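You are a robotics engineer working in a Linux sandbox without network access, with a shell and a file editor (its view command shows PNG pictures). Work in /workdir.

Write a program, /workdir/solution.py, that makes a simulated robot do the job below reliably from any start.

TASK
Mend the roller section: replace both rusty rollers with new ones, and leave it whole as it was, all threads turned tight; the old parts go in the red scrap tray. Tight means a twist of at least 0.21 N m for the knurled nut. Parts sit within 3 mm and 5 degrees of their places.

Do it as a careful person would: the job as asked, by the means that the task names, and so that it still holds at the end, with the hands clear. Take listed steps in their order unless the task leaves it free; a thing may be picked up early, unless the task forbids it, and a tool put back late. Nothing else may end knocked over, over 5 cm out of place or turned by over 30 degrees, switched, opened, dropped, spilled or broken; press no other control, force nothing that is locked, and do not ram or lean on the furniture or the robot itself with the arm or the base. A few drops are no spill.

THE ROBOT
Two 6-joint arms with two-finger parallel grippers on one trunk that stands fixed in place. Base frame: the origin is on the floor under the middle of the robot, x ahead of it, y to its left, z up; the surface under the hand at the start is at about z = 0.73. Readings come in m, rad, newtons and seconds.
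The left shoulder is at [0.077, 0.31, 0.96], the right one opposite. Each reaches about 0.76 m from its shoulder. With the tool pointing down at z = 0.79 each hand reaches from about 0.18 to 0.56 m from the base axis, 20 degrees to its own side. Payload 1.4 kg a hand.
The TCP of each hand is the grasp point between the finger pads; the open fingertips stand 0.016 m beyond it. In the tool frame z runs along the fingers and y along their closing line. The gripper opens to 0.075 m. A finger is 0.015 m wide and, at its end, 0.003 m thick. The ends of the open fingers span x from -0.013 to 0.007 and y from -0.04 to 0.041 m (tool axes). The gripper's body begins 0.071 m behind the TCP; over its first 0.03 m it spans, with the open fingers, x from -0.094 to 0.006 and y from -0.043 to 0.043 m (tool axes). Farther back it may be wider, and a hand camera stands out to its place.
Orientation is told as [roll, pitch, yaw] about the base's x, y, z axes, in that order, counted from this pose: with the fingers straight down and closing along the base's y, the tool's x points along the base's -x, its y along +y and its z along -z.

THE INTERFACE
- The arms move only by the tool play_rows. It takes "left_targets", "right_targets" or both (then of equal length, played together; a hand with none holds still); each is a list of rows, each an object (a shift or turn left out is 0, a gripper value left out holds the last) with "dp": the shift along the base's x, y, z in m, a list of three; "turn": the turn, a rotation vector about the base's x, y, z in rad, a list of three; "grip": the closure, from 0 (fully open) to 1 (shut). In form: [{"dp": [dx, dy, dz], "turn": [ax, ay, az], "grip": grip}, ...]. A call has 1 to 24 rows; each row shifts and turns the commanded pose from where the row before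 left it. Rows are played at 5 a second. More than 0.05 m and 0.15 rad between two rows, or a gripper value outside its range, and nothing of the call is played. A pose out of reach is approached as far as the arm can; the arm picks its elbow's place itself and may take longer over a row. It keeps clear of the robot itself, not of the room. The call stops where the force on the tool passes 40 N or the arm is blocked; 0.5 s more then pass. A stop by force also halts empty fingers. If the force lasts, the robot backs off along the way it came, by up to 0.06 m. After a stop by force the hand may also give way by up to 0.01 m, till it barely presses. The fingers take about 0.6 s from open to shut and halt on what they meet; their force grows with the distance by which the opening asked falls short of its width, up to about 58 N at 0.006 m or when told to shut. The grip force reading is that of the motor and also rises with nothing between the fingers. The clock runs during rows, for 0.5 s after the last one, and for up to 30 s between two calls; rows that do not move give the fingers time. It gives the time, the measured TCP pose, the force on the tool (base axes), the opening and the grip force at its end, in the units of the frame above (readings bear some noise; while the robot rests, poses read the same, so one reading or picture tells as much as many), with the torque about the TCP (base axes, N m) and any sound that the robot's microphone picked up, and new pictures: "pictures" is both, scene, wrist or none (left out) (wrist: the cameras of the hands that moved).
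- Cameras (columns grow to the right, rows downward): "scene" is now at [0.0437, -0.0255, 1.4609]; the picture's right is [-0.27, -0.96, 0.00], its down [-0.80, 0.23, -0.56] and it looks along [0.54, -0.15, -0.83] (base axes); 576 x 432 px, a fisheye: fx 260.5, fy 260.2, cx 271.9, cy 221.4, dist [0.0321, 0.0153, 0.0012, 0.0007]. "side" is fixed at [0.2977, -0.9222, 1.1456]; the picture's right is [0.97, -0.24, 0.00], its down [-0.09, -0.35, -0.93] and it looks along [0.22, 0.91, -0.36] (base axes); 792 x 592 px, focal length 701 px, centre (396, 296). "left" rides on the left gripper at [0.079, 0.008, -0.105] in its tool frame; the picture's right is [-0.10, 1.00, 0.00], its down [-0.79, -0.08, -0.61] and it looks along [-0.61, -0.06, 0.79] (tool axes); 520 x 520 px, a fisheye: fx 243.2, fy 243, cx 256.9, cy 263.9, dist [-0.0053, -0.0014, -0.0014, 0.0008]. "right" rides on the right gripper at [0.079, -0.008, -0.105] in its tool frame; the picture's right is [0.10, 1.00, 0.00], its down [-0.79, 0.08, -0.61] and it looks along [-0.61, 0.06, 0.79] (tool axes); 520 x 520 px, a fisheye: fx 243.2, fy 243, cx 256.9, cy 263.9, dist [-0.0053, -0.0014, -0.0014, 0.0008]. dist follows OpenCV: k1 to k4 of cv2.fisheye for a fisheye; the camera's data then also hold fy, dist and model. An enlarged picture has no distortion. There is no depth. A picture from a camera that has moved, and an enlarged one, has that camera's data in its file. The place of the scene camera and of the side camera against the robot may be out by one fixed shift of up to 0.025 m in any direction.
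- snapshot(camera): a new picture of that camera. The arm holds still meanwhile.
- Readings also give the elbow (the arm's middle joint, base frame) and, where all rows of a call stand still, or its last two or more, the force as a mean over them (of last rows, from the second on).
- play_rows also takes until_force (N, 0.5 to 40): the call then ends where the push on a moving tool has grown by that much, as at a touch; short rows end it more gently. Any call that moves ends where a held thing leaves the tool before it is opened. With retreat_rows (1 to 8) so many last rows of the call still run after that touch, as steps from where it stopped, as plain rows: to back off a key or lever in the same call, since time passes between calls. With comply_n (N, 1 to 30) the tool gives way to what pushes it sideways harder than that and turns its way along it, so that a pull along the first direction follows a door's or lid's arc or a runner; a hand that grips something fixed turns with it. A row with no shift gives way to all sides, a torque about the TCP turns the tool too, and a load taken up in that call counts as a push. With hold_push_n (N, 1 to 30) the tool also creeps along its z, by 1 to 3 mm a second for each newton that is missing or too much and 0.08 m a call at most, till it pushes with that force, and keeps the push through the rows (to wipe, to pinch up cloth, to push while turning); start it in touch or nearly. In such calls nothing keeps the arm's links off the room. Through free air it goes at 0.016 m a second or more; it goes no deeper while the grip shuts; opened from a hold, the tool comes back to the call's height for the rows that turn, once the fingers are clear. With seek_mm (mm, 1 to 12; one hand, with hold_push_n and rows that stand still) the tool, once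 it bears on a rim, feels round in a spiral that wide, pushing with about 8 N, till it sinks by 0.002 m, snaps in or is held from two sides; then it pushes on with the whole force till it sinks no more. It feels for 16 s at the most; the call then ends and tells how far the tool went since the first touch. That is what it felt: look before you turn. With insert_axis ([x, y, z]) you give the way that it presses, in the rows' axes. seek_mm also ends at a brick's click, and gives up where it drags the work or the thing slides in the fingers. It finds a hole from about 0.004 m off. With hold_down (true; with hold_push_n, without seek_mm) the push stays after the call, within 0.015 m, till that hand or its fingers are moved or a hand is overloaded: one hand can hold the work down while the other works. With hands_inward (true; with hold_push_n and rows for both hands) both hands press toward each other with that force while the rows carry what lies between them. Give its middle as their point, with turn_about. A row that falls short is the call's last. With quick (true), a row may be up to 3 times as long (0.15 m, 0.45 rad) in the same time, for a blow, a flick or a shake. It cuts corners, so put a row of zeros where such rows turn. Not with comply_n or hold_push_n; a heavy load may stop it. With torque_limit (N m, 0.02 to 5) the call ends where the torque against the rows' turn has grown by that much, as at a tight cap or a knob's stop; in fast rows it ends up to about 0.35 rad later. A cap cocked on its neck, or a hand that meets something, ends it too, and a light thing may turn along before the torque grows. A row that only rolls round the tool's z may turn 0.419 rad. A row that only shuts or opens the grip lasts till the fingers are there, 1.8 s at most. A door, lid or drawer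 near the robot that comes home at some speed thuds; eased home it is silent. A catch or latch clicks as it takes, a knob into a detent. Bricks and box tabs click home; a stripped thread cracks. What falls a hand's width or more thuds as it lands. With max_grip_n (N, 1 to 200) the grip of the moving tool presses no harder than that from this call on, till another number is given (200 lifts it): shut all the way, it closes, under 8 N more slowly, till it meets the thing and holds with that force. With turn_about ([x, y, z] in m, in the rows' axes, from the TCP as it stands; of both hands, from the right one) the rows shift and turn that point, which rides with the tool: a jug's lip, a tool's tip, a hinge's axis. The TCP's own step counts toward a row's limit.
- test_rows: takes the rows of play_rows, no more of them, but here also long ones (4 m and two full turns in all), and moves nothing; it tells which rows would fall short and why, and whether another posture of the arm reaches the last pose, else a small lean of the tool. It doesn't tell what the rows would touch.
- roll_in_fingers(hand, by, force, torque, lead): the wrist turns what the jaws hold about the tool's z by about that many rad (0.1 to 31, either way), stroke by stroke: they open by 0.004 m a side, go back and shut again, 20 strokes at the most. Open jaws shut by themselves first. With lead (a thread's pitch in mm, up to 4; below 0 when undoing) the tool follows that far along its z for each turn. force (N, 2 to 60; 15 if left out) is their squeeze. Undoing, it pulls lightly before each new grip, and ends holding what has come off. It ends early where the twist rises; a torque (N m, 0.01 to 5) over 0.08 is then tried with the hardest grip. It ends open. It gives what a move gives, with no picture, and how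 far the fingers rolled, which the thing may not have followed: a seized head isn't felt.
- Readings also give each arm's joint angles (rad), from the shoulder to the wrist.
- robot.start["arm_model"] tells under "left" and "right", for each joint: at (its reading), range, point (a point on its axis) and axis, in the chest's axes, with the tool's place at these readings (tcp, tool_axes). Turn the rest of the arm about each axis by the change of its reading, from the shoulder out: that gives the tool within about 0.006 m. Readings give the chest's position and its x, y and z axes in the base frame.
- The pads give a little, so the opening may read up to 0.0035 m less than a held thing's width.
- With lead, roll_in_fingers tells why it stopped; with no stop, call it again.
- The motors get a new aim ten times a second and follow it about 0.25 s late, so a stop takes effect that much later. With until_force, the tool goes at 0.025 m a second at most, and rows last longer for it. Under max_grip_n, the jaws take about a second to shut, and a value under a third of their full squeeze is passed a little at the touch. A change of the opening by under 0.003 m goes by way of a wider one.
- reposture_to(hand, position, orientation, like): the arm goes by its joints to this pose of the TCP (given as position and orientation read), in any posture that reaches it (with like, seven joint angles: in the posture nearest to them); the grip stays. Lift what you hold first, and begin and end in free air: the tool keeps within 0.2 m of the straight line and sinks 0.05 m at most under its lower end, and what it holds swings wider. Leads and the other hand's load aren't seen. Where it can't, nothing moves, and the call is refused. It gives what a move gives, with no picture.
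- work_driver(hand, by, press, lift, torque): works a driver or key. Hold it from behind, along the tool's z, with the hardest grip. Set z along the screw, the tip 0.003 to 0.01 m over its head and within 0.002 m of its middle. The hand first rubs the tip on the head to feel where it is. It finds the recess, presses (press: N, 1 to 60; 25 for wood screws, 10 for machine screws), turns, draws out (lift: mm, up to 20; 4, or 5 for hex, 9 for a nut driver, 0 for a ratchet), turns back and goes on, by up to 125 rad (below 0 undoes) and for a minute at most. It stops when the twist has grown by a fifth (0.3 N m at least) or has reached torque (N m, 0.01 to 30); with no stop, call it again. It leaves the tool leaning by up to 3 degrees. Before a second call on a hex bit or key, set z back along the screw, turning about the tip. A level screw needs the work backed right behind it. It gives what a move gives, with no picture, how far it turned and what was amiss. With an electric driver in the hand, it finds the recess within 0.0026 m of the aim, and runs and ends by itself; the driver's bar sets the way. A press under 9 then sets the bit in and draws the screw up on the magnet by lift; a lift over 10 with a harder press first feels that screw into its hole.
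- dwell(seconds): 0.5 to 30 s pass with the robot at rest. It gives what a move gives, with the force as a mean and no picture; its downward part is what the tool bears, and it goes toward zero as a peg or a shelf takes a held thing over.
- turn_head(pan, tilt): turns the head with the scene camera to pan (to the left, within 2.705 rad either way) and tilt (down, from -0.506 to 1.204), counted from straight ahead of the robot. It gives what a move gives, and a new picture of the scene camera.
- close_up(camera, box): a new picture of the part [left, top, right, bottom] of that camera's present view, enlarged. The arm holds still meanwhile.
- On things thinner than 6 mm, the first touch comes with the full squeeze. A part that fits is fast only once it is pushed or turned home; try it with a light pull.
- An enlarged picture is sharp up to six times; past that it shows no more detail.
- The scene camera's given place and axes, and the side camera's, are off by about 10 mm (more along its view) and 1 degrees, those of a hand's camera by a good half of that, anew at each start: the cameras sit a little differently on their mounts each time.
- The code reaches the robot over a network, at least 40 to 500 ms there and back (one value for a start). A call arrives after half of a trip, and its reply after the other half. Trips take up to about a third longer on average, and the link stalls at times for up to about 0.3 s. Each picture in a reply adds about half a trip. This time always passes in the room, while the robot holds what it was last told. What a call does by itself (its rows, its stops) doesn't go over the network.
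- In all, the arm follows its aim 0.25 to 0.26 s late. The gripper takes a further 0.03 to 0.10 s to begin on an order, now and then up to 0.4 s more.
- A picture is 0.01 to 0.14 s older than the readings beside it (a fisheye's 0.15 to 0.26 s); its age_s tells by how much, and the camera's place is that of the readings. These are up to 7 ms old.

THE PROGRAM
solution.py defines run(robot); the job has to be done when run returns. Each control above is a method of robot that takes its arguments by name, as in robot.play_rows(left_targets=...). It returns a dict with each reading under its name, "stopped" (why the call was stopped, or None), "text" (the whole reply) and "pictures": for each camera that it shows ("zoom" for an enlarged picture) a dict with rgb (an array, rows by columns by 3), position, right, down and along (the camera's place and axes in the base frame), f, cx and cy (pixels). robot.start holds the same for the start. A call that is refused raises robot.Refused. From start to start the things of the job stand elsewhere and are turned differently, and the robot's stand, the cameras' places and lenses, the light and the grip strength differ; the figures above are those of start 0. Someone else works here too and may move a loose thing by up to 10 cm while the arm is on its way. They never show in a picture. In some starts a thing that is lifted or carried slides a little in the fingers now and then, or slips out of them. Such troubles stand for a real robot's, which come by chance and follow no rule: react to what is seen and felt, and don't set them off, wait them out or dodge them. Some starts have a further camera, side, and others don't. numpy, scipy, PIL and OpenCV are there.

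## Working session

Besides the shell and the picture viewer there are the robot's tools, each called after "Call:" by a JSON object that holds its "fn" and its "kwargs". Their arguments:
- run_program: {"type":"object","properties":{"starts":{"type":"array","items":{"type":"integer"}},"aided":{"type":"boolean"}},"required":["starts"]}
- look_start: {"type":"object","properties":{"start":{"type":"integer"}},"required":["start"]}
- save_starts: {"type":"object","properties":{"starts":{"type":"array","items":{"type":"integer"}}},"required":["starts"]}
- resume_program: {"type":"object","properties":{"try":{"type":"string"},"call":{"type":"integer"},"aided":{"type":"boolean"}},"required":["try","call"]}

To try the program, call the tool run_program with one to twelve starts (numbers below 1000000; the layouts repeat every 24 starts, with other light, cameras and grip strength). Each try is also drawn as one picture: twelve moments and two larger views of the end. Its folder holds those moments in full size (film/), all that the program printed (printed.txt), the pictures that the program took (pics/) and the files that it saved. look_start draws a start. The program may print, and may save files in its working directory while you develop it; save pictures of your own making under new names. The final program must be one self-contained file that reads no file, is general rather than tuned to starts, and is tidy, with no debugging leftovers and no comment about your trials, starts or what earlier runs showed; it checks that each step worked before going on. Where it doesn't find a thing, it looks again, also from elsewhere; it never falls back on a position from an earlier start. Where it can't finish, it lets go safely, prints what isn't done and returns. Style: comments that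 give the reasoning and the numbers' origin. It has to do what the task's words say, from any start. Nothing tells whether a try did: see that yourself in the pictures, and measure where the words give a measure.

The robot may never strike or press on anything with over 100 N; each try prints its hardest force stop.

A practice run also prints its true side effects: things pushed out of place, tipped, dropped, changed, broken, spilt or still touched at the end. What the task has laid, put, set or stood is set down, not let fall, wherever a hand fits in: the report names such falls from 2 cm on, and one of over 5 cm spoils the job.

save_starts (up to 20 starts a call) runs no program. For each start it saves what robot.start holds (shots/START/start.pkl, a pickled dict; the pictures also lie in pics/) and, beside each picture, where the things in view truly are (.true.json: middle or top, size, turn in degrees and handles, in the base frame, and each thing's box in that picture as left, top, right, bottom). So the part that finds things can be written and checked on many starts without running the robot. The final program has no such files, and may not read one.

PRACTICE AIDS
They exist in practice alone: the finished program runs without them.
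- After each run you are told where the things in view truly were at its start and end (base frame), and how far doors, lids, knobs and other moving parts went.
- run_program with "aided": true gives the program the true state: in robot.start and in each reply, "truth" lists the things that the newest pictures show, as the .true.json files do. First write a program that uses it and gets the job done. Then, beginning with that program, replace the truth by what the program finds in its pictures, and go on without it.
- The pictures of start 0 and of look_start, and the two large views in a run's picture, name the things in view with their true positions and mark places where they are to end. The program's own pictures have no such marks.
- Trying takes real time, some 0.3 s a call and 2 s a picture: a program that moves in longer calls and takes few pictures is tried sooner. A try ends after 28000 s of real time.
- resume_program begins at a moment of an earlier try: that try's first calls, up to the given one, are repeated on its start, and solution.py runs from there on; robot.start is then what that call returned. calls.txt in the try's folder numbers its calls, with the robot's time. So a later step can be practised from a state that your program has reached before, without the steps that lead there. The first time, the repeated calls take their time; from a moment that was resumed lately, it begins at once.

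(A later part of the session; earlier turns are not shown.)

```bash
cd /workdir && cat src/p25_find.py src/p30_kin.py
```

```text
@functools.lru_cache(6)
def colour_classes(view):
    """For each stuff, how much each pixel looks like it (0 to 1). Colours are taken against the green mat's,
    which cancels the camera's cast and exposure; the bounds are the ranges that the stuffs then cover."""
    log = np.log(view.rgb + 8)
    image = np.dstack([log[..., 0] - log[..., 1], log[..., 2] - log[..., 1], log.mean(-1)])
    # The mat is the greenest of the colours that cover much of the table in front of the robot.
    zone = np.mgrid[0.15:0.8:0.008, -0.7:0.8:0.008, TABLE_Z:1].reshape(3, -1).T
    pixels = view.project(zone)
    seen = view.sample(pixels[None], image)[0][view.shows(pixels) & ((zone - view.T[:3, 3]) @ view.T[:3, 2] > 0)]
    seen = np.vstack([seen[seen[:, 2] > 4.2], (-0.23, -0.03, 4.9)])
    counts, reds, blues = np.histogram2d(*seen.T[:2], (32, 20), ((-0.54, 0.1), (-0.2, 0.2)))
    counts = cv2.blur(counts, (3, 3))
    peaks = np.argwhere((counts == cv2.dilate(counts, np.ones((5, 5)))) & (counts >= 0.2 * counts.max()))
    i, j = min(peaks, key=sum)
    mat = seen[np.abs(seen[:, :2] - (reds[i] + 0.01, blues[j] + 0.01)).max(1) < 0.05]
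    red, blue, light = np.moveaxis(image - np.median(mat, 0).astype(np.float32), -1, 0)

    def within(a, low, high):
        return np.clip(0.5 + np.minimum(a - low, high - a) / 0.05, 0, 1)

    # In strong light the top of a bar is burnt out to white.
    burnt = (view.rgb[..., :2] > np.maximum(0.97 * view.rgb[..., :2].max((0, 1)), 225)).all(-1)
    return {TABLE: within(red, -0.09, 0.09) * within(blue, -0.09, 0.08),
            YELLOW: np.maximum(within(red, 0.14, 0.47) * within(blue, -9, -0.13), np.float32(0.8) * burnt),
            RUST: within(red, 0.46, 0.8) * within(blue, -0.5, -0.06),
            BLUE: within(red, -9, 0.05) * within(blue, 0.22, 9),
            STEEL: within(red, 0.08, 0.42) * within(blue, -0.15, 0.2) * within(light + 4 * (0.1 - blue), -0.25, 9),
            DARK: within(red, 0.05, 0.36) * within(blue + 0.12 * (light < -0.55), 0.07, 0.42) * within(light, -9, -0.12),
            RED: within(red - 2 * np.clip(-blue, -0.1, 0.1), 0.72, 9) * within(blue, -0.3, 0.3)}


class TopView:
    """A square of the level z as the views show it, later views over earlier ones. Each stuff's map runs from -1
    (not that) to 1, and is 0 where the level is out of sight or behind one of the `known` bodies."""

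    def __init__(self, views, z, centre, half, known=()):
        self.cell, self.z = max(0.002, half / 160), z
        steps = np.arange(-half, half, self.cell)
        self.points = np.stack(np.broadcast_arrays(centre[0] + steps, centre[1] + steps[:, None], z), -1)
        self.maps = {}
        for view in views:
            pixels = view.project(self.points)
            seen = view.shows(pixels) & ((self.points - view.T[:3, 3]) @ view.T[:3, 2] > 0.01)
            for stuff, image in colour_classes(view).items():
                self.maps[stuff] = np.where(seen, 2 * view.sample(pixels, image) - 1, self.maps.get(stuff, 0))
        eye = views[0].T[:3, 3]
        hidden = cast(eye, unit(self.points.reshape(-1, 3) - eye), known)[2].reshape(self.points.shape[:2]) >= 0
        hidden = cv2.dilate(hidden.astype(np.uint8), np.ones((3, 3))) > 0
        self.maps = {stuff: np.where(hidden, 0, m).astype(np.float32) for stuff, m in self.maps.items()}

    def matches(self, pattern, turns, count):
        """The best few places for a pattern of (stuff, weight, xs, ys) rectangles, as (score, pose)."""
        size = int(max(np.hypot(np.abs(xs).max(), np.abs(ys).max()) for _, _, xs, ys in pattern) / self.cell) + 2
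        gx, gy = np.meshgrid(*[np.arange(-size, size + 1) * self.cell] * 2)
        scores = []
        for yaw in turns:
            x, y = gx * np.cos(yaw) + gy * np.sin(yaw), gy * np.cos(yaw) - gx * np.sin(yaw)
            kernels = {}
            for stuff, weight, xs, ys in pattern:
                inside = (x >= min(xs)) & (x <= max(xs)) & (y >= min(ys)) & (y <= max(ys))
                kernels[stuff] = kernels.get(stuff, 0) + weight * inside / max(inside.sum(), 1)
            scores.append(sum(cv2.filter2D(self.maps[stuff], -1, kernel, borderType=cv2.BORDER_CONSTANT)
                              for stuff, kernel in kernels.items()))
        score, best = np.max(scores, 0), np.argmax(scores, 0)
        found = []
        for _ in range(count):
            i = np.unravel_index(score.argmax(), score.shape)
            T = pose(self.points[i], rot(Z * turns[best[i]]))
            found.append((score[i], T))
            score[np.all(np.abs(apply(inv(T), self.points)[..., :2]) < (0.6 * size * self.cell, 0.03), -1)] = -9
        return found


def patch(stuff, x, y, gap):
    """A rectangle of one stuff with half sizes x and y, and other stuff around it from `gap` on."""
    return [(stuff, 0.5, (-x, x), (-y, y))] + [
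        part for s in (-1, 1) for part in ((stuff, -0.18, (-x, x), (s * (y + gap), s * (y + gap + 0.012))),
                                           (stuff, -0.07, (s * (x + gap), s * (x + gap + 0.02)), (-y, y)))]


HALF_TURN = np.radians(np.arange(0, 180, 4))
FRAME_PATTERN = [(RUST, 0.3, (-0.07, 0.07), (-0.125, 0.125))] + [
    part for u in (-RAIL_U, RAIL_U) for part in ((YELLOW, 0.5, (u - 0.008, u + 0.008), (-0.16, 0.16)),
                                                 (YELLOW, -0.1, (u - 0.01, u + 0.01), (0.165, 0.2)),
                                                 (YELLOW, -0.1, (u - 0.01, u + 0.01), (-0.2, -0.165)))]
LEAFLET_PATTERN = [(TABLE, -0.4, (0, 0.03), (-0.21, 0.21)), (TABLE, 0.3, (-0.025, 0), (-0.21, 0.21)),
                   (TABLE, 0.15, (0, 0.03), (0.22, 0.26)), (TABLE, 0.15, (0, 0.03), (-0.26, -0.22))]


class Kind:
    """A sort of thing: its solids, its origin's height when it lies on the table, the level and pattern by which
    a top view shows it, how far (m, degrees; in its own axes) it may be from such a match, and how it is held or
    by how much its `bed` raises what lies in it."""

    def __init__(self, name, solids, rest, level, pattern, doubt, grip=None, turns=HALF_TURN, bed=0.0):
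        self.name, self.solids, self.rest, self.level = name, solids, rest, level
        self.pattern, self.doubt, self.grip, self.turns, self.bed = pattern, doubt, grip, turns, bed


ON_STUD = (0.0006, 0.0006, 0.003), (0.5, 0.5, 0)
ROLLER_DOUBT = (0.007, 0.004, 0.005), (0, 3, 3)
NEW_ROLLER_PATTERN = patch(STEEL, 0.076, 0.015, 0.009) + [(BLUE, -0.4, (-0.06, 0.06), (-0.015, 0.015))] + [
    (BLUE, 0.2, (s * 0.072, s * 0.098), (-0.018, 0.018)) for s in (-1, 1)]
NUT = Kind("nut", nut_solids(), KNOB_Z, 0.016, patch(DARK, 0.011, 0.011, 0.013),
           ((0.004, 0.004, 0.002), (1, 1, 0)), NUT_GRIP, [0.0])
BAR = Kind("bar", bar_solids(), BAR_HEIGHT / 2, 0.014, patch(YELLOW, 0.158, 0.008, 0.012),
           ((0.007, 0.004, 0.002), (0.5, 0.5, 2)), BAR_GRIP)
OLD_ROLLER = Kind("rusty roller", roller_solids(True), 0.02, 0.024, patch(RUST, 0.078, 0.018, 0.006), ROLLER_DOUBT,
                  ROLLER_GRIP)
NEW_ROLLER = Kind("new roller", roller_solids(False), 0.02, 0.026, NEW_ROLLER_PATTERN, ROLLER_DOUBT, ROLLER_GRIP)
TRAY = Kind("scrap tray", tray_solids(), 0, 0.025, patch(RED, 0.123, 0.078, 0.012),
            ((0.008, 0.008, 0.0005), (0.3, 0.3, 3)), bed=0.003)
CRADLE = Kind("cradle", cradle_solids(), 0, 0.014, patch(DARK, 0.07, 0.075, 0.008),
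              ((0.007, 0.007, 0.002), (0.5, 0.5, 4)), bed=0.008)


class Thing(Body):
    """A loose thing. It is `seated` while it is a part of the section, and `lost` while its place is unknown;
    a part's `home` is its pose in the whole section."""

    def __init__(self, kind, T, seated=False, lost=False):
        super().__init__(kind.solids, T)
        self.kind, self.seated, self.lost, self.home = kind, seated, lost, None


def showing(view, thing, others):
    """Of 400 places within a thing's bounds, the pixels at which the view should show its main stuff."""
    points = apply(thing.T, thing.low + np.random.default_rng(0).random((400, 3)) * (thing.high - thing.low))
    pixels = view.project(points)
    _, stuff, owner = cast(view.T[:3, 3], unit(points - view.T[:3, 3]), [thing, *others])
    return pixels[(owner == 0) & (stuff == thing.solids[0].stuff) & view.shows(pixels)]


def colour_share(view, thing, others):
    """The share of what the view should show of a thing that has its main colour; 0 if it shows too little."""
    pixels = showing(view, thing, others)
    return view.sample(pixels[None], colour_classes(view)[thing.solids[0].stuff]).mean() if len(pixels) > 25 else 0.0


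def refine(view, thing, others, doubt=None):
    """The thing's pose fitted to the view near where it is believed to be, and the share of its edges found
    there, which is 0 if it isn't there. The prior also allows for some error in the camera's place."""
    root = spread(*doubt, thing.T) if doubt else np.hstack([spread(*thing.kind.doubt, thing.T),
                                                            spread((0.003, 0.003, 0.0005), 0)[:, :3]])
    motion, share, _ = fit(view, [thing], others, thing.T[:3, 3], root)
    T = motion @ thing.T
    return T, share if share > 0.45 and (doubt or colour_share(view, thing.at(T), others) > 0.45) else 0.0


def hunt(views, kind, known, beneath, centre, half, mat):
    """Where the views show a thing of this kind on the mat around a place, apart from the `known` bodies and
    maybe on those `beneath`; None unless a candidate's edges bear it out or its colours are beyond doubt."""
    top = TopView(views, TABLE_Z + kind.level, centre, half, known)
    best = 0.92, None
    for score, T in top.matches(kind.pattern, kind.turns, 4):
        seeing = [view for view in views if view.shows(view.project(T[:3, 3]), 5)]
        if score < 0.2 or not seeing or not mat.holds(T[:3, 3]):
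            continue
        if any(body.solids is kind.solids and np.linalg.norm(body.T[:2, 3] - T[:2, 3]) < 0.02 for body in known):
            continue
        beds = [b.kind.bed for b in beneath if np.all(np.abs(apply(inv(b.T), T[:3, 3])[:2]) < b.high[:2] - 0.01)]
        T[2, 3] = TABLE_Z + kind.rest + max(beds, default=0) * (kind.grip is not None)
        view = max(seeing, key=lambda v: v.f[0] * v.shows(v.project(apply(T, kind.solids[0].corners))).mean())
        fitted, share = refine(view, Thing(kind, T), known + beneath)
        if share:
            # The distance is the least sure part of a fit, and nothing sinks into what it lies on.
            ray = fitted[:3, 3] - view.T[:3, 3]
            T = pose(ray * max(0, T[2, 3] - fitted[2, 3]) / ray[2]) @ fitted
        if score + share > best[0]:
            best = score + share, T
    return best[1]


class Mat:
    """The green mat that the work lies on: its outline, and how far each place on it is from unknown things."""

    def __init__(self, views, centre, half):
        self.views, self.centre, self.half = views, centre, half
        top = TopView(views, TABLE_Z, centre, half)
        self.cell, self.points = top.cell, top.points
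        green = cv2.morphologyEx((top.maps[TABLE] > 0).astype(np.uint8), cv2.MORPH_OPEN, np.ones((3, 3)))
        _, labels, stats, _ = cv2.connectedComponentsWithStats(green)
        main = 1 + np.argmax(stats[1:, cv2.CC_STAT_AREA]) if len(stats) > 1 else 0
        self.hull = ConvexHull(self.points[labels == main][:, :2]).equations
        self.survey([])

    def holds(self, points):
        return (points[..., :2] @ self.hull[:, :2].T + self.hull[:, 2]).max(-1) < 0

    def survey(self, known):
        """What `known` bodies hide counts as free, since they are kept clear of by their own shapes."""
        seen = TopView(self.views, TABLE_Z, self.centre, self.half, known).maps[TABLE]
        free = cv2.morphologyEx((seen >= 0).astype(np.uint8), cv2.MORPH_CLOSE, np.ones((4, 4))) * self.holds(self.points)
        self.space = cv2.distanceTransform(free.astype(np.uint8), cv2.DIST_L2, 5) * self.cell

    def room(self, points):
        cells = np.round((points[..., :2] - self.points[0, 0, :2]) / self.cell).astype(int).clip(0, len(self.space) - 1)
        return self.space[cells[..., 1], cells[..., 0]]


class Chain:
    """The joints of one arm, from robot.start["arm_model"]: one about the vertical, three that pitch in the
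    arm's plane, and two that cross in the wrist."""

    def __init__(self, model, chest):
        self.used = [i for i, (low, high) in enumerate(model["range"]) if high > low]
        self.at, self.range, points, axes = (np.array(model[k], float)[self.used]
                                             for k in ("at", "range", "point", "axis"))
        self.points, self.axes = apply(chest, points), unit(axes) @ chest[:3, :3].T
        self.cross = np.array([np.cross(np.eye(3), a) for a in self.axes])
        self.tool = chest @ pose(model["tcp"], Rotation.from_matrix(np.transpose(model["tool_axes"])).as_matrix())
        self.upright, J, points = self.forward(np.zeros(6))
        self.upright_axes = J[3:].T
        wrist = points[4] + J[3:, 4] * ((points[5] - points[4]) @ J[3:, 4])
        self.wrist = apply(inv(self.upright), wrist)
        # In the arm's plane a point is a complex number, up + 1j * out, so that pitching multiplies it.
        self.base = points[0]
        self.links = np.diff([(p - self.base) @ (1j, 0, 1) for p in (self.base, *points[1:4], wrist)])
        self.straight = np.angle(self.links[1] / self.links[2])
        # The elbow's end is where it is nearly straight; the other joints stay a little inside their ranges.
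        self.limits = self.range.T + np.array([[0.01], [-0.01]])
        self.limits[0, 2] = self.straight + 0.15

    def forward(self, q):
        """The tool's pose, its twist for each joint, and a point on each joint's axis."""
        angle = (q - self.at)[:, None, None]
        turns = np.eye(3) + np.sin(angle) * self.cross + (1 - np.cos(angle)) * (self.cross @ self.cross)
        R, t = np.eye(3), np.zeros(3)
        points, axes = np.empty((6, 3)), np.empty((6, 3))
        for i in range(6):
            points[i], axes[i] = R @ self.points[i] + t, R @ self.axes[i]
            R = R @ turns[i]
            t = points[i] - R @ self.points[i]
        T = pose(t, R) @ self.tool
        return T, np.vstack([np.cross(axes, T[:3, 3] - points).T, axes.T]), points

    def backward(self, poses):
        """The angles, with the elbow up, for many poses; one that is too far gives a straight elbow."""
        wrist = poses[:, :3, :3] @ self.wrist + poses[:, :3, 3] - self.base
        swing = np.arctan2(wrist[:, 1], wrist[:, 0])
        R = rot(-swing[:, None] * Z) @ poses[:, :3, :3]
        pitch = np.arctan2(R[:, 0, 2], R[:, 2, 2]) % (2 * np.pi)
        q5 = np.arccos(np.clip(R[:, :, 2] @ self.upright[:3, 2], -1, 1))
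        rest = rot(-q5[:, None] * self.upright_axes[4]) @ rot(-pitch[:, None] * Y) @ R @ self.upright[:3, :3].T
        start, upper, lower, last = self.links
        span = wrist[:, 2] + 1j * np.hypot(wrist[:, 0], wrist[:, 1]) - start - last * np.exp(1j * pitch)
        cos = (np.abs(span) ** 2 - abs(upper) ** 2 - abs(lower) ** 2) / (2 * abs(upper) * abs(lower))
        q3 = self.straight + np.arccos(np.clip(cos, -1, 1))
        q2 = np.angle(span / (upper + lower * np.exp(1j * q3)))
        return np.column_stack([swing * self.upright_axes[0, 2], q2, q3, pitch - q2 - q3, q5,
                                rotvec(rest) @ self.upright_axes[5]])

    def room(self, q):
        """How far (rad) each joint is from its nearer end."""
        return np.minimum(q - self.limits[0], self.limits[1] - q)
```

```bash
cd /workdir && cat src/p40_arm.py
```

```text
class Calibration:
    """Where a hand and its camera truly are, given the motors' angles: a Kalman filter over the joints' offsets,
    their sag under gravity and their slack, the camera's seat on its mount, the arm's place against the work,
    and a small rest that holds only near the last posture seen."""

    OFFSET, SAG, SLACK, MOUNT, BASE, REST = (slice(6 * i, 6 * i + 6) for i in range(6))
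    REST_SIZE = np.r_[[0.0004] * 3, [0.0015] * 3]

    def __init__(self, chain, mount):
        self.chain, self.mount = chain, mount
        self.x = np.zeros(36)
        self.x[self.SLACK] = (0.0025, 0.0005, 0.0005, 0.001, 0.002, 0.0015)
        # Doubts in m and rad, sized so that the hand may be some millimetres and degrees off, as it is said to be.
        self.P = np.diag(np.r_[0.02, 0.02, 0.02, 0.03, 0.03, 0.03,
                               0, 0.002, 0.002, 0.008, 0.008, 0,
                               0.001, 0.0005, 0.0005, 0.001, 0.001, 0.001,
                               0.007, 0.005, 0.007, 0.006, 0.006, 0.008,
                               0.013, 0.013, 0.002, 0.003, 0.003, 0.013, self.REST_SIZE] ** 2)
        self.seen_at = chain.at
        self.load = 0.0

    def gravity(self, q):
        """Rough joint torques (N m) from the weights of the links and the load; only their run matters."""
        T, J, points = self.chain.forward(q)
        places = np.array([points[0], points[1:3].mean(0), points[2:4].mean(0), points[4], points[5],
                           apply(T, (-0.044, 0, -0.1))])
        weights = np.array([0, 14, 10, 4.5, 4, 7])[:, None]
        moment = np.cumsum((weights * places)[::-1], 0)[::-1] - np.cumsum(weights[::-1], 0)[::-1] * points
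        return (np.cross(moment, -Z) * J[3:].T).sum(1) - self.load * J[2]

    def fading(self, q):
        return np.exp(-np.linalg.norm(q - self.seen_at) / 0.8)

    def joint_error(self, q, side):
        return self.x[self.OFFSET] + self.x[self.SAG] * self.gravity(q) - self.x[self.SLACK] * side

    def base(self):
        return moved(np.eye(4), self.x[self.BASE], self.chain.base)

    def tool(self, q, side=0):
        """`side` tells for each joint which way (-1 to 1) its motor has taken up the slack."""
        T = self.base() @ self.chain.forward(q + self.joint_error(q, side))[0]
        return moved(T, self.x[self.REST] * self.fading(q))

    def postures(self, poses):
        """Motor angles for many true poses at once, good to some mrad."""
        return self.chain.backward(inv(self.base()) @ poses) - self.joint_error(self.seen_at, 0)

    def angles(self, T):
        """The motor angles, with the slack centred, that put the tool at the true pose T."""
        asked = T
        for _ in range(2):
            asked = T @ inv(self.tool(self.postures(asked[None])[0])) @ asked
        return self.postures(asked[None])[0]

    def camera_seat(self):
        return moved(self.mount, self.x[self.MOUNT])

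    def slopes(self, q, side):
        """How the camera's twist about its own centre depends on the filter's state."""
        T = self.tool(q, side)
        eye = apply(T, self.camera_seat()[:3, 3])

        def carried(pivot):
            A = np.eye(6)
            A[:3, 3:] = np.cross(np.eye(3), eye - pivot).T
            return A

        J = carried(T[:3, 3]) @ self.chain.forward(q)[1]
        return np.hstack([J, J * self.gravity(q), -J * side, np.kron(np.eye(2), T[:3, :3]),
                          carried(self.chain.base), carried(T[:3, 3])])

    def arrive(self, q):
        keep = np.ones(36)
        keep[self.REST] = self.fading(q)
        self.x, self.P = self.x * keep, self.P * np.outer(keep, keep)
        self.P[self.REST, self.REST] += np.diag(self.REST_SIZE ** 2) * (1.05 - keep[-1] ** 2)
        self.seen_at = q

    def doubt(self, q, side):
        H = self.slopes(q, side)
        return H @ self.P @ H.T

    def update(self, H, error, noise):
        gain = self.P @ H.T @ np.linalg.inv(H @ self.P @ H.T + noise)
        self.x = self.x + gain @ error
        self.P = self.P - gain @ H @ self.P
        self.P = (self.P + self.P.T) / 2


class Setback(Exception):
    """A step went wrong in a way that a new try may mend."""


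def miss(A, B, span):
    """How far apart two poses put points that lie up to `span` from their origin."""
    twist = between(A, B)
    return np.hypot(np.linalg.norm(twist[:3]), span * np.linalg.norm(twist[3:]))


def eased(path):
    """The way through these postures, with rows added where the heavy joints would start or stop so sharply that
    they overshoot and stick there. Their step may change by 0.012 rad from row to row."""
    steps = np.repeat(np.abs(np.diff(path, axis=0) * (1, 1, 0.5, 0, 0, 0)).max(1), 4)
    gone = np.cumsum(steps / 4) - steps / 8
    speed = np.sqrt(np.min(np.r_[0, steps, 0] ** 2 + 0.024 * np.abs(gone[:, None] - np.r_[0, gone, steps.sum() / 4]), 1))
    time = np.r_[0, np.cumsum(np.maximum(1, steps / (speed + 1e-9)) / 4)]
    marks = np.interp(np.linspace(0, time[-1], 1 + round(time[-1]))[1:], time, np.arange(len(time)) / 4)
    return list(np.column_stack([np.interp(marks, np.arange(len(path)), joint) for joint in np.transpose(path)]))


class Arm:
    """One arm, moved in true poses. Each joint follows its aim only once that leads by a dead band, and its link
    follows the motor only once the slack is taken up; both are added to the aim in the direction of travel."""

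    # For each joint: a step too small to count as travel (rad), how much later than the big joints it follows (s),
    # and its stiffness (N m per rad), taken from the lag under a known load.
    STILL = np.array([0.001, 0.002, 0.002, 0.003, 0.003, 0.003])
    LATE = np.array([0, 0, 0, 0.12, 0.12, 0.12])
    STIFFNESS = np.array([80, 80, 80, 10, 10, 10])

    def __init__(self, robot, name):
        self.robot, self.name = robot, name
        start = robot.start
        self.chain = Chain(start["arm_model"][name], pose(start["chest position"], np.transpose(start["chest axes"])))
        self.q, self.side = self.chain.at, np.zeros(6)
        self.held, self.grasp = None, None
        self.read(start)
        self.cal = Calibration(self.chain, inv(self.chain.forward(self.q)[0]) @ View(start["pictures"][name]).T)
        self.sent = self.chain.forward(self.q)[0]
        # Dead bands in rad, toward smaller and toward larger angles; they are refined as the arm moves.
        self.lead = np.array([-1, 1])[:, None] * np.array([0.0055, 0.02, 0.012, 0.014, 0.014, 0.015])

    def read(self, reply):
        self.reply = reply
        axes = Rotation.from_euler("xyz", reply[self.name + "_orientation"]).as_matrix() @ DOWN
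        angles = np.array(reply[self.name + "_joint angles"])[self.chain.used]
        # The pose is read to more digits than the angles, so it is used to refine them.
        near, J, _ = self.chain.forward(angles)
        JW = J.T * np.array([1, 1, 1, 0.04, 0.04, 0.04])
        off = between(near, pose(reply[self.name + "_position"], axes))
        self.arrive(angles + np.linalg.solve(JW @ J + 0.001 * np.eye(6), JW @ off), self.q, self.side)
        self.width = reply[self.name + "_grip_width"]

    def arrive(self, q, start, side):
        """The motors are at q, where they went straight from `start` with their slack taken up to `side`."""
        self.q, self.side = q, np.clip(side + (q - start) / 0.003, -1, 1)
        if self.held:
            self.held.T = self.tool @ self.grasp

    @property
    def tool(self):
        return self.cal.tool(self.q, self.side)

    def body(self):
        return Body(hand_solids(self.width), self.tool)

    def carry(self, thing):
        """From now on this thing, or none, moves with the hand."""
        self.held = thing
        self.grasp = None if thing is None else inv(self.tool) @ thing.T
        self.cal.load = 0.0 if thing is None else thing.kind.grip.weight

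    def play(self, aims, width, quick):
        """Sends joint aims, one for each row, as steps of the tool's pose. The robot takes rows to four decimals,
        so it is the rounded steps that are added up to know its commanded pose."""
        if self.sent is None:
            self.resume()
        rows, longest = [], np.array([0.049, 0.148]) * (3 if quick else 1)
        for aim in aims:
            T = self.chain.forward(aim)[0]
            parts = 1 + int((np.linalg.norm(between(self.sent, T).reshape(2, 3), axis=1) / longest).max())
            for left in range(parts, 0, -1):
                step = (between(self.sent, T) / left).round(4)
                self.sent = moved(self.sent, step)
                rows.append({"dp": step[:3].tolist(), "turn": step[3:].tolist()})
                if width is not None:
                    rows[-1]["grip"] = float(1 - width / FULL_OPENING)
        # The arm stops between calls, so a long way is cut early rather than near its end.
        for end in range(len(rows), 0, -24)[::-1]:
            self.read(self.robot.play_rows(**{self.name + "_targets": rows[max(0, end - 24):end]}, quick=quick))
            if self.reply["stopped"] or any("out of reach" in key for key in self.reply):
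                self.sent = None
                raise Setback(self.reply["stopped"] or f"the {self.name} arm fell short")

    def resume(self):
        """After rows were cut short, sets the commanded pose anew to where the arm is."""
        self.rest()
        q = np.clip(self.q + self.sag(self.q), *self.chain.limits)
        T, like = self.chain.forward(q)[0], np.zeros(7)
        like[self.chain.used] = q
        position, angles = T[:3, 3].round(4), Rotation.from_matrix(T[:3, :3] @ DOWN).as_euler("xyz").round(4)
        self.read(self.robot.reposture_to(hand=self.name, position=position.tolist(), orientation=angles.tolist(),
                                          like=like.tolist()))
        self.sent = pose(position, Rotation.from_euler("xyz", angles).as_matrix() @ DOWN)

    def rest(self):
        """Waits for steady readings; they swing for a moment when the hand strains against something fixed."""
        for _ in range(4):
            before = self.tool
            self.read(self.robot.dwell(seconds=0.5))
            if miss(before, self.tool, 0.03) < 0.001:
                break

    def sag(self, q, push=0.0):
        """What the aims need to bear the load, less a downward push (N) that the tool is to give."""
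        return (self.cal.load - push) * self.chain.forward(q)[1][2] / self.STIFFNESS

    def follow(self, postures, rest=3, width=None, free=True, push=0.0, quick=False):
        """Drags the links through postures, one for each row, and rests for some rows. In free air, how far the
        joints that moved to the last then trail their aims corrects their dead bands."""
        slack = np.abs(self.cal.x[Calibration.SLACK])
        middle, half = self.lead.mean(0), (self.lead[1] - self.lead[0]) / 2 + slack
        aims, way = [], np.zeros(6)
        start, turned_at, side = self.q, self.q, self.side
        mark = before = self.q - slack * self.side
        postures = eased([before] + postures)
        for q in postures + postures[-1:] * rest:
            moving = np.abs(q - mark) > self.STILL
            turns = moving & (np.sign(q - mark) == -way)
            turned_at, side = np.where(turns, mark + slack * way, turned_at), np.where(turns, way, side)
            way, mark = np.where(moving, np.sign(q - mark), way), np.where(moving, q, mark)
            aim = q + self.sag(q, push) + middle + way * half + self.LATE * (q - before) / 0.2
            aims.append(np.clip(aim, *self.chain.limits))
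            before = q
        self.play(aims, width, quick)
        self.arrive(self.q, turned_at, side)
        if free and rest > 2:
            off = aims[-1] - self.q - self.sag(self.q) - np.where(way > 0, self.lead[1], self.lead[0])
            slid = (np.abs(postures[-1] - ([start] + postures)[-4:][0]) > 0.008) & (way != 0)
            self.lead[(way > 0).astype(int), np.arange(6)] += 0.4 * slid * np.clip(off, -0.012, 0.012)

    def line(self, A, B, speed):
        """Postures on the straight way from pose A to pose B, one for each row of 0.2 s."""
        twist = between(A, B)
        count = 1 + int(max(np.linalg.norm(twist[:3]) / (0.2 * speed), np.linalg.norm(twist[3:]) / 0.1))
        return [self.cal.angles(moved(A, twist * (i + 1) / count)) for i in range(count)]

    def glide(self, T, speed, **options):
        self.follow(self.line(self.tool, T, speed), **options)

    def run_up(self, q):
        """A short way down to posture q on which every joint moves enough to slide evenly instead of jumping."""
        J = self.chain.forward(q)[1]
        back = np.linalg.solve(J.T @ J + 1e-4 * np.eye(6), J.T @ np.r_[0, 0, 0.008, 0, 0, 0])
        back[[0, 4, 5]] = 1e-6 * np.array([1, -np.sign(J[:3, 0] @ J[:3, 4]), 1])
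        back = np.sign(back) * np.clip(np.abs(back), (0.009, 0.02, 0.02, 0.02, 0.02, 0.02), 0.05)
        return [q + share * back for share in (1, 1, 1, 2 / 3, 1 / 3, 0)]

    def settle(self, T, within, span, tries=3):
        """Comes down to T again and again until the tool is there."""
        for _ in range(tries):
            if miss(self.tool, T, span) < within:
                break
            self.follow(self.run_up(self.cal.angles(T)))

    def set_width(self, width):
        """Moves the fingers while the aim is drawn back to where the arm is, so that nothing springs or presses."""
        self.follow([self.q - np.abs(self.cal.x[Calibration.SLACK]) * self.side], 2, width, free=False)

    def look(self):
        """A picture from this hand, placed where the camera is believed to be."""
        view = View(self.robot.snapshot(camera=self.name)["pictures"][self.name])
        self.place(view)
        return view

    def place(self, view):
        view.T = self.tool @ self.cal.camera_seat()
        if self.held:
            self.held.T = self.tool @ self.grasp

    def learn_mount(self, view):
        """The fingers show where the camera sits against them; False if they were not found."""
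        view.T = self.cal.camera_seat()
        tips = np.array([0, 0, 0.005])
        motion, share, _ = fit(view, [Body(hand_solids(self.width), np.eye(4))], [], view.T[:3, 3], spread(0.006, 0.3))
        if share > 0.6:
            H = np.zeros((3, 36))
            H[:, Calibration.MOUNT] = np.hstack([np.eye(3), np.cross(np.eye(3), tips - view.T[:3, 3]).T])
            self.cal.update(H, apply(inv(motion), tips) - tips, np.diag([0.0005, 0.0003, 0.0005]) ** 2)
        self.place(view)
        return share > 0.6

    def learn_pose(self, view, exact, rough, others):
        """Corrects the calibration by the edges of bodies whose places are known; False if they were not found.
        The `rough` ones, which have some play, only help to find the `exact` ones."""
        cal, eye = self.cal, view.T[:3, 3]
        cal.arrive(self.q)
        loose = 4 * cal.doubt(self.q, self.side) + spread(0.0015, 0.4) ** 2
        root, others = np.linalg.cholesky(loose), [self.body(), *others]
        first = fit(view, exact + rough, others, eye, root)[0]
        motion, share, information = fit(view, exact, rough + others, eye, root, between(view.T, first @ view.T))
        if share < 0.45:
            return False
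        noise = np.linalg.inv(information + np.linalg.inv(loose)) + spread(0.0001, 0.03) ** 2
        cal.update(cal.slopes(self.q, self.side), between(view.T, inv(motion) @ view.T), noise)
        self.place(view)
        return True
```

```bash
cd /workdir && cat src/p50_plan.py src/p55_nut.py
```

```text
# The empty hand comes and goes along its own axis over this length, from where its camera sees the thing well.
BACK = pose((0, 0, -0.05))


def raised(T, height):
    return pose(height * Z) @ T


def reach_cost(arm, *ways):
    """How near the joints come to their ends in any of these like arrays of tool poses; infinite if too near."""
    room = np.min([arm.chain.room(arm.cal.postures(way.reshape(-1, 4, 4))) for way in ways], 0)
    # The margin leaves room for the dead bands and for a change of the calibration.
    return np.where(room.min(1) > 0.05, 3 * np.exp(-room / 0.15).sum(1), np.inf).reshape(ways[0].shape[:-2])


def crowding(widths, obstacles, *ways):
    """How near the hand comes to the obstacles, at any of some openings, in any of these like arrays of tool poses."""
    balls = np.unique(np.vstack([hand_balls(width) for width in widths]), axis=0)
    gap = np.min([clearance(way.reshape(-1, 4, 4), balls, obstacles) for way in ways], 0)
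    return np.where(gap > 0.001, (0.003 / np.maximum(gap, 0.001)) ** 2, np.inf).reshape(ways[0].shape[:-2])


def strain(arm, poses, grip, obstacles, cost=0.0, batch=900):
    """Adds to `cost` how awkward each tool pose is, with the ways into it and out of it. In each row of poses the
    most promising are tried against the obstacles, a batch at a time, only until one of them is clear."""
    slant = np.arccos(np.clip(-poses[..., 2, 2], -1, 1))
    cost = cost + slant ** 2 + reach_cost(arm, poses, raised(poses, grip.lift), poses @ BACK)
    rank = np.argsort(np.argsort(cost, -1), -1) // batch
    total = np.full(cost.shape, np.inf)
    for turn in range(8):
        tried = np.isfinite(cost) & (rank == turn) & np.isinf(total.min(-1, keepdims=True))
        some = poses[tried]
        total[tried] = cost[tried] + crowding(grip.widths, obstacles, some, raised(some, grip.lift), some @ BACK)
    return total


def best_holds(arm, grip, here, costs, there, obstacles):
    """For each pose `there`, the cost of the best hold that serves it and one of the poses `here`, which have
    their own `costs`, and the tool's pose at the latter."""
    here, costs = variants(grip, here, costs)
    poses = here @ grip.holds[:, None]
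    travel = 0.1 * np.abs(arm.cal.postures(poses.reshape(-1, 4, 4)) - arm.q).sum(1).reshape(poses.shape[:2])
    cost = strain(arm, poses, grip, obstacles, grip.costs[:, None] + costs + travel, 14)
    poses, cost = poses[np.arange(len(poses)), cost.argmin(1)], cost.min(1)
    kept = np.argsort(cost)[:max(8, 100000 // (len(there) * len(grip.alike)))]
    far = (there[:, None, None] @ grip.alike[:, None] @ grip.holds[kept]).reshape(len(there), -1, 4, 4)
    total = strain(arm, far, grip, obstacles, np.tile(cost[kept], len(grip.alike)), max(4, 1500 // len(there)))
    return total.min(1), poses[kept[total.argmin(1) % len(kept)]]


def variants(grip, poses, costs):
    """All the poses that come to the same as these, with their costs."""
    return (poses[:, None] @ grip.alike).reshape(-1, 4, 4), np.repeat(costs, len(grip.alike))


def misfit(part):
    """How far a part is from its home, as a share of the 3 mm and 5 degrees allowed."""
    axis = 2 if part.kind is NUT else 0
    angle = np.arcsin(min(1, np.linalg.norm(np.cross(part.T[:3, axis], part.home[:3, axis]))))
    return max(np.linalg.norm(part.T[:3, 3] - part.home[:3, 3]) / 0.003, np.degrees(angle) / 5)


def apart(T, thing):
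    """How far a thing's middle or its ends are from where the pose T would put them, either way round."""
    skew = np.linalg.norm(np.cross(T[:3, 0], thing.T[:3, 0])) * (thing.kind is not NUT)
    return np.linalg.norm(T[:3, 3] - thing.T[:3, 3]) + skew * thing.high[0]


def spots(thing, mat, obstacles, step, turn):
    """Poses in which a thing can lie on the free mat, `step` m and `turn` degrees apart, with a cost for each."""
    grip = thing.kind.grip
    every = max(1, round(step / mat.cell))
    places = mat.points[::every, ::every][mat.space[::every, ::every] > 0.02] + thing.kind.rest * Z
    turns = np.radians(np.arange(-90, 90, turn)) if grip.span > 0.05 else [0.0]
    poses = np.concatenate([np.tile(turned(Z * (heading(thing.T[:3, 0]) + a)), (len(places), 1, 1)) for a in turns])
    poses[:, :3, 3] = np.tile(places, (len(turns), 1))
    centres = poses[:, None, :3, 3] + poses[:, None, :3, 0] * grip.balls[:, :1]
    room = (mat.room(centres) - grip.balls[:, 3]).min(1)
    poses, room = poses[room > 0.01], room[room > 0.01]
    room = np.minimum(room, clearance(poses, grip.balls, [b for b in obstacles if b is not ROOM], 0.06))
    poses, room = poses[room > 0.01], room[room > 0.01]
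    return poses, (0.025 / room) ** 2


def tray_places(arms, tray, obstacles, first):
    """Poses for a roller on the tray's floor. For the `first`, the cost is that of the best place it leaves."""
    grip = ROLLER_GRIP
    poses = np.array([tray.T @ pose((x, y, 0.0235), rot(Z * yaw)) for x in (-0.013, 0, 0.013)
                      for y in np.linspace(-0.04, 0.04, 7) for yaw in (-0.15, 0, 0.15)])
    poses = poses[clearance(raised(poses, 0.004), grip.balls, obstacles) > 0.003]
    costs = 0.01 / clearance(raised(poses, 0.015), grip.balls, obstacles)
    if first:
        tools = (poses[:, None, None] @ grip.alike[:, None] @ grip.holds).reshape(len(poses), -1, 4, 4)
        cost = np.min([strain(arm, tools, grip, obstacles, np.tile(grip.costs, len(grip.alike)), 25) for arm in arms], 0)
        place, _ = able = np.nonzero(np.isfinite(cost))
        for i, T in enumerate(poses):
            there = [Thing(OLD_ROLLER, T)]
            apart = (clearance(poses, grip.balls, there) > 0.008)[place]
            left = cost[able][apart] + crowding([grip.opening + 0.004], there, tools[able][apart])
            costs[i] += min(left.min(initial=np.inf), 30)
    return poses, costs - costs.min(initial=np.inf)


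def turning(arm, centre, obstacles):
    """The best way for this arm to turn a nut on its stud: a merit, the hold, and the run of headings (rad)."""
    headings = heading(centre - arm.chain.base) + np.radians(np.arange(-150, 151, 5))
    nuts = np.array([pose(centre, rot(Z * a)) for a in headings])
    best = -np.inf, None, None
    for grasp, cost in zip(NUT_GRIP.holds, NUT_GRIP.costs):
        ways = nuts @ grasp, raised(nuts @ grasp, 0.024)
        awkward = reach_cost(arm, *ways) + crowding(NUT_GRIP.widths, obstacles, *ways)
        for first, last in np.flatnonzero(np.diff(np.r_[0, awkward < 3.5, 0])).reshape(-1, 2):
            merit = min(last - first - 1, 36) / 8 - cost - 2 * np.median(awkward[first:last])
            if last - first > 8 and merit > best[0]:
                best = merit, grasp, (headings[first], headings[last - 1])
    return best


def vantage(arm, point, swing, obstacles):
    """A tool pose from which the hand's camera looks at a point, turned by `swing` against the line from the
    shoulder; the nearest that is easy to reach."""
    toward = heading(point - arm.chain.base)
    poses, costs = [], []
    for back in np.arange(0, 0.5, 0.04):
        for height in (0.15, 0.19, 0.23):
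            for lean in (0.0, 0.35):
                for share in (1.0, 0.5):
                    place = point * (1, 1, 0) - back * rot(Z * toward) @ X + (TABLE_Z + height) * Z
                    poses.append(pose(place, tool_axes(toward + share * swing, lean)))
                    # The camera looks 37 degrees ahead of the fingers; the best view lies just beyond them.
                    seen = unit(apply(inv(poses[-1] @ arm.cal.mount), point))
                    costs.append(6 * back + 8 * height + 2 * (1 - share) + 3 * np.sum((seen[:2] - (0, -0.1)) ** 2))
    poses = np.array(poses)
    cost = costs + reach_cost(arm, poses) + 100 * crowding([FULL_OPENING], obstacles, poses)
    return poses[cost.argmin()] if np.isfinite(cost.min()) else None


def lifted(arm, q, rise):
    """A posture with the tool higher up; an outstretched arm can only rise if it also draws back."""
    T = arm.cal.tool(q)
    out = (T[:3, 3] - arm.chain.base) * (1, 1, 0)
    T[:3, 3] += rise * Z - unit(out) * np.clip(np.linalg.norm(out) - 0.38, 0, rise)
    return np.clip(arm.cal.postures(T[None])[0], *(arm.chain.limits + [[0.06], [-0.06]]))


def route(arm, goal, width, obstacles):
    """Postures, one for each row, that take the arm and its load to a posture: straight by its joints if that
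    keeps clear of the obstacles, else over them."""
    balls = hand_balls(width)
    if arm.held:
        load = arm.held.kind.grip.balls
        balls = np.vstack([balls, np.column_stack([apply(arm.grasp, load[:, :3]), load[:, 3]])])

    # Someone may have put a loose thing anywhere on the table, so ways stay above the tallest of them.
    obstacles = obstacles and [*obstacles, Body(ROOM.solids[:1], pose(0.03 * Z))]
    best = -np.inf, None
    for rise in (0, 0.025, 0.05, 0.08, 0.12, 0.17):
        corners = [arm.q, lifted(arm, arm.q, rise), lifted(arm, goal, rise), goal] if rise else [arm.q, goal]
        postures = []
        for a, b in zip(corners, corners[1:]):
            # These steps keep the tool under about 0.2 m and 0.6 rad a second.
            count = 1 + int(np.max(np.abs(b - a) / (0.07, 0.07, 0.09, 0.11, 0.11, 0.12)))
            postures += [a + (b - a) * (i + 1) / count for i in range(count)]
        poses = np.array([arm.tool] + [arm.cal.tool(q) for q in postures])
        gaps = clearance(poses, balls, obstacles)
        ends = [0.7 * gaps[i] + 0.3 * np.linalg.norm(poses[:, :3, 3] - poses[i, :3, 3], axis=1) for i in (0, -1)]
        spare = np.min((gaps - np.minimum(np.minimum(*ends), 0.022))[1:-1], initial=1)
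        if spare > best[0]:
            best = spare, postures
        if spare >= 0:
            break
    return best[1]


# The studs are M8 with the standard pitch; a nut is free once it has risen by 7.5 mm.
THREAD_PITCH = 0.00125
THREAD_TURNS = 6
# The twist grows by about 0.9 N m for each radian past the seat. The joints' friction adds up to 0.15 N m to its
# reading, so this reading leaves a good margin over the 0.21 N m asked for.
TIGHT_READING = 0.37


class Wrench:
    """Turns a nut about its stud, stroke by stroke, within a window of headings."""

    def __init__(self, arm, nut, grasp, window):
        self.arm, self.nut, self.grasp = arm, nut, grasp
        self.first, self.last = window
        self.middle = np.mean(window)
        self.turns = 0.0
        self.gauge()

    def gauge(self):
        """Takes the number of turns that the nut is off its seat from its height."""
        self.turns = np.clip((self.nut.T[2, 3] - self.nut.home[2, 3]) / THREAD_PITCH, 0, THREAD_TURNS)

    def nut_at(self, angle, turns):
        return pose(self.nut.home[:3, 3] + np.clip(turns, 0, THREAD_TURNS) * THREAD_PITCH * Z, rot(Z * angle))

    @property
    def angle(self):
        return self.middle + wrap(heading((self.arm.tool @ inv(self.grasp))[:3, 0]) - self.middle)

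    def arc(self, end, pitched, sink=0.0):
        """Postures from here to a heading, which follow the thread if `pitched`. A leaning hand swings the whole
        arm, so it takes smaller steps."""
        start, step = self.angle, 0.36 / (1 + 2 * np.arccos(-self.grasp[2, 2]))
        poses = np.array([self.nut_at(a, self.turns + pitched * (a - start) / (2 * np.pi)) @ self.grasp
                          for a in np.linspace(start, end, 2 + int(abs(end - start) / step))])
        poses[1:, 2, 3] -= sink
        return [self.arm.cal.angles(T) for T in poses]

    def swing(self, end):
        """Opens the fingers and takes them around the knob to a heading."""
        postures = self.arc(end, False)
        self.arm.follow(postures[:1] * 2 + postures, 1, NUT_GRIP.opening, free=False, quick=True)

    def stroke(self, end, sink=0.0):
        """Grips the knob and turns the hand to a heading. A nut that is tight slips in the fingers."""
        start, postures = self.angle, self.arc(end, True, sink)
        wait = 3 if self.arm.width > NUT_GRIP.size + 0.003 else 0
        self.arm.follow(postures[:1] * wait + postures[1:], 2, 0.0, free=False, quick=True)
        self.turns += (self.angle - start) / (2 * np.pi)
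        self.nut.T = self.nut_at(0, self.turns)
        if not NUT_GRIP.fits(self.arm.width):
            raise Setback("the fingers lost the nut")

    def comes_off(self):
        """A light pull: the soft arm gives 5 to 25 N if the nut stays. If it comes, the hand now carries it."""
        arm = self.arm
        arm.rest()
        before = arm.tool
        for T in (raised(before, 0.022), before):
            arm.glide(T, 0.04, free=False, rest=1)
            arm.rest()
            if arm.tool[2, 3] - before[2, 3] > 0.006:
                self.nut.T, self.nut.seated = arm.tool @ inv(self.grasp), False
                arm.carry(self.nut)
                return True
        return False

    def undo(self):
        """Unscrews the nut. Near the thread's end the fingers open only after a pull has shown that it holds, and
        the strokes end in the middle of the window, where the arm is the least outstretched."""
        loose = THREAD_TURNS - 0.5
        while self.turns < 2 * THREAD_TURNS:
            self.swing(self.first)
            self.stroke(self.last if self.turns + (self.last - self.first) / (2 * np.pi) < loose else self.middle)
            if self.turns > loose and self.comes_off():
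                return
        raise Setback("the nut does not come off")

    def twist(self):
        return self.arm.reply[self.arm.name + "_torque"][2]

    def do_up(self):
        """Runs the nut down, pressing a little at first so that it catches the thread. Its last turn goes in small
        steps, since fingers that turn on around a tight knob soon roll off it."""
        while self.turns > -2:
            if self.turns > 1.1:
                self.stroke(max(self.first, self.angle - 2 * np.pi * (self.turns - 1)),
                            sink=0.004 * (self.turns > THREAD_TURNS - 1.2))
            while self.turns <= 1.1 and self.angle > self.first + 0.1:
                self.stroke(max(self.first, self.angle - 0.2))
                if self.twist() > TIGHT_READING:
                    self.arm.rest()
                    if self.twist() > TIGHT_READING:
                        return
            self.swing(self.last)
        raise Setback("the nut does not get tight")
```

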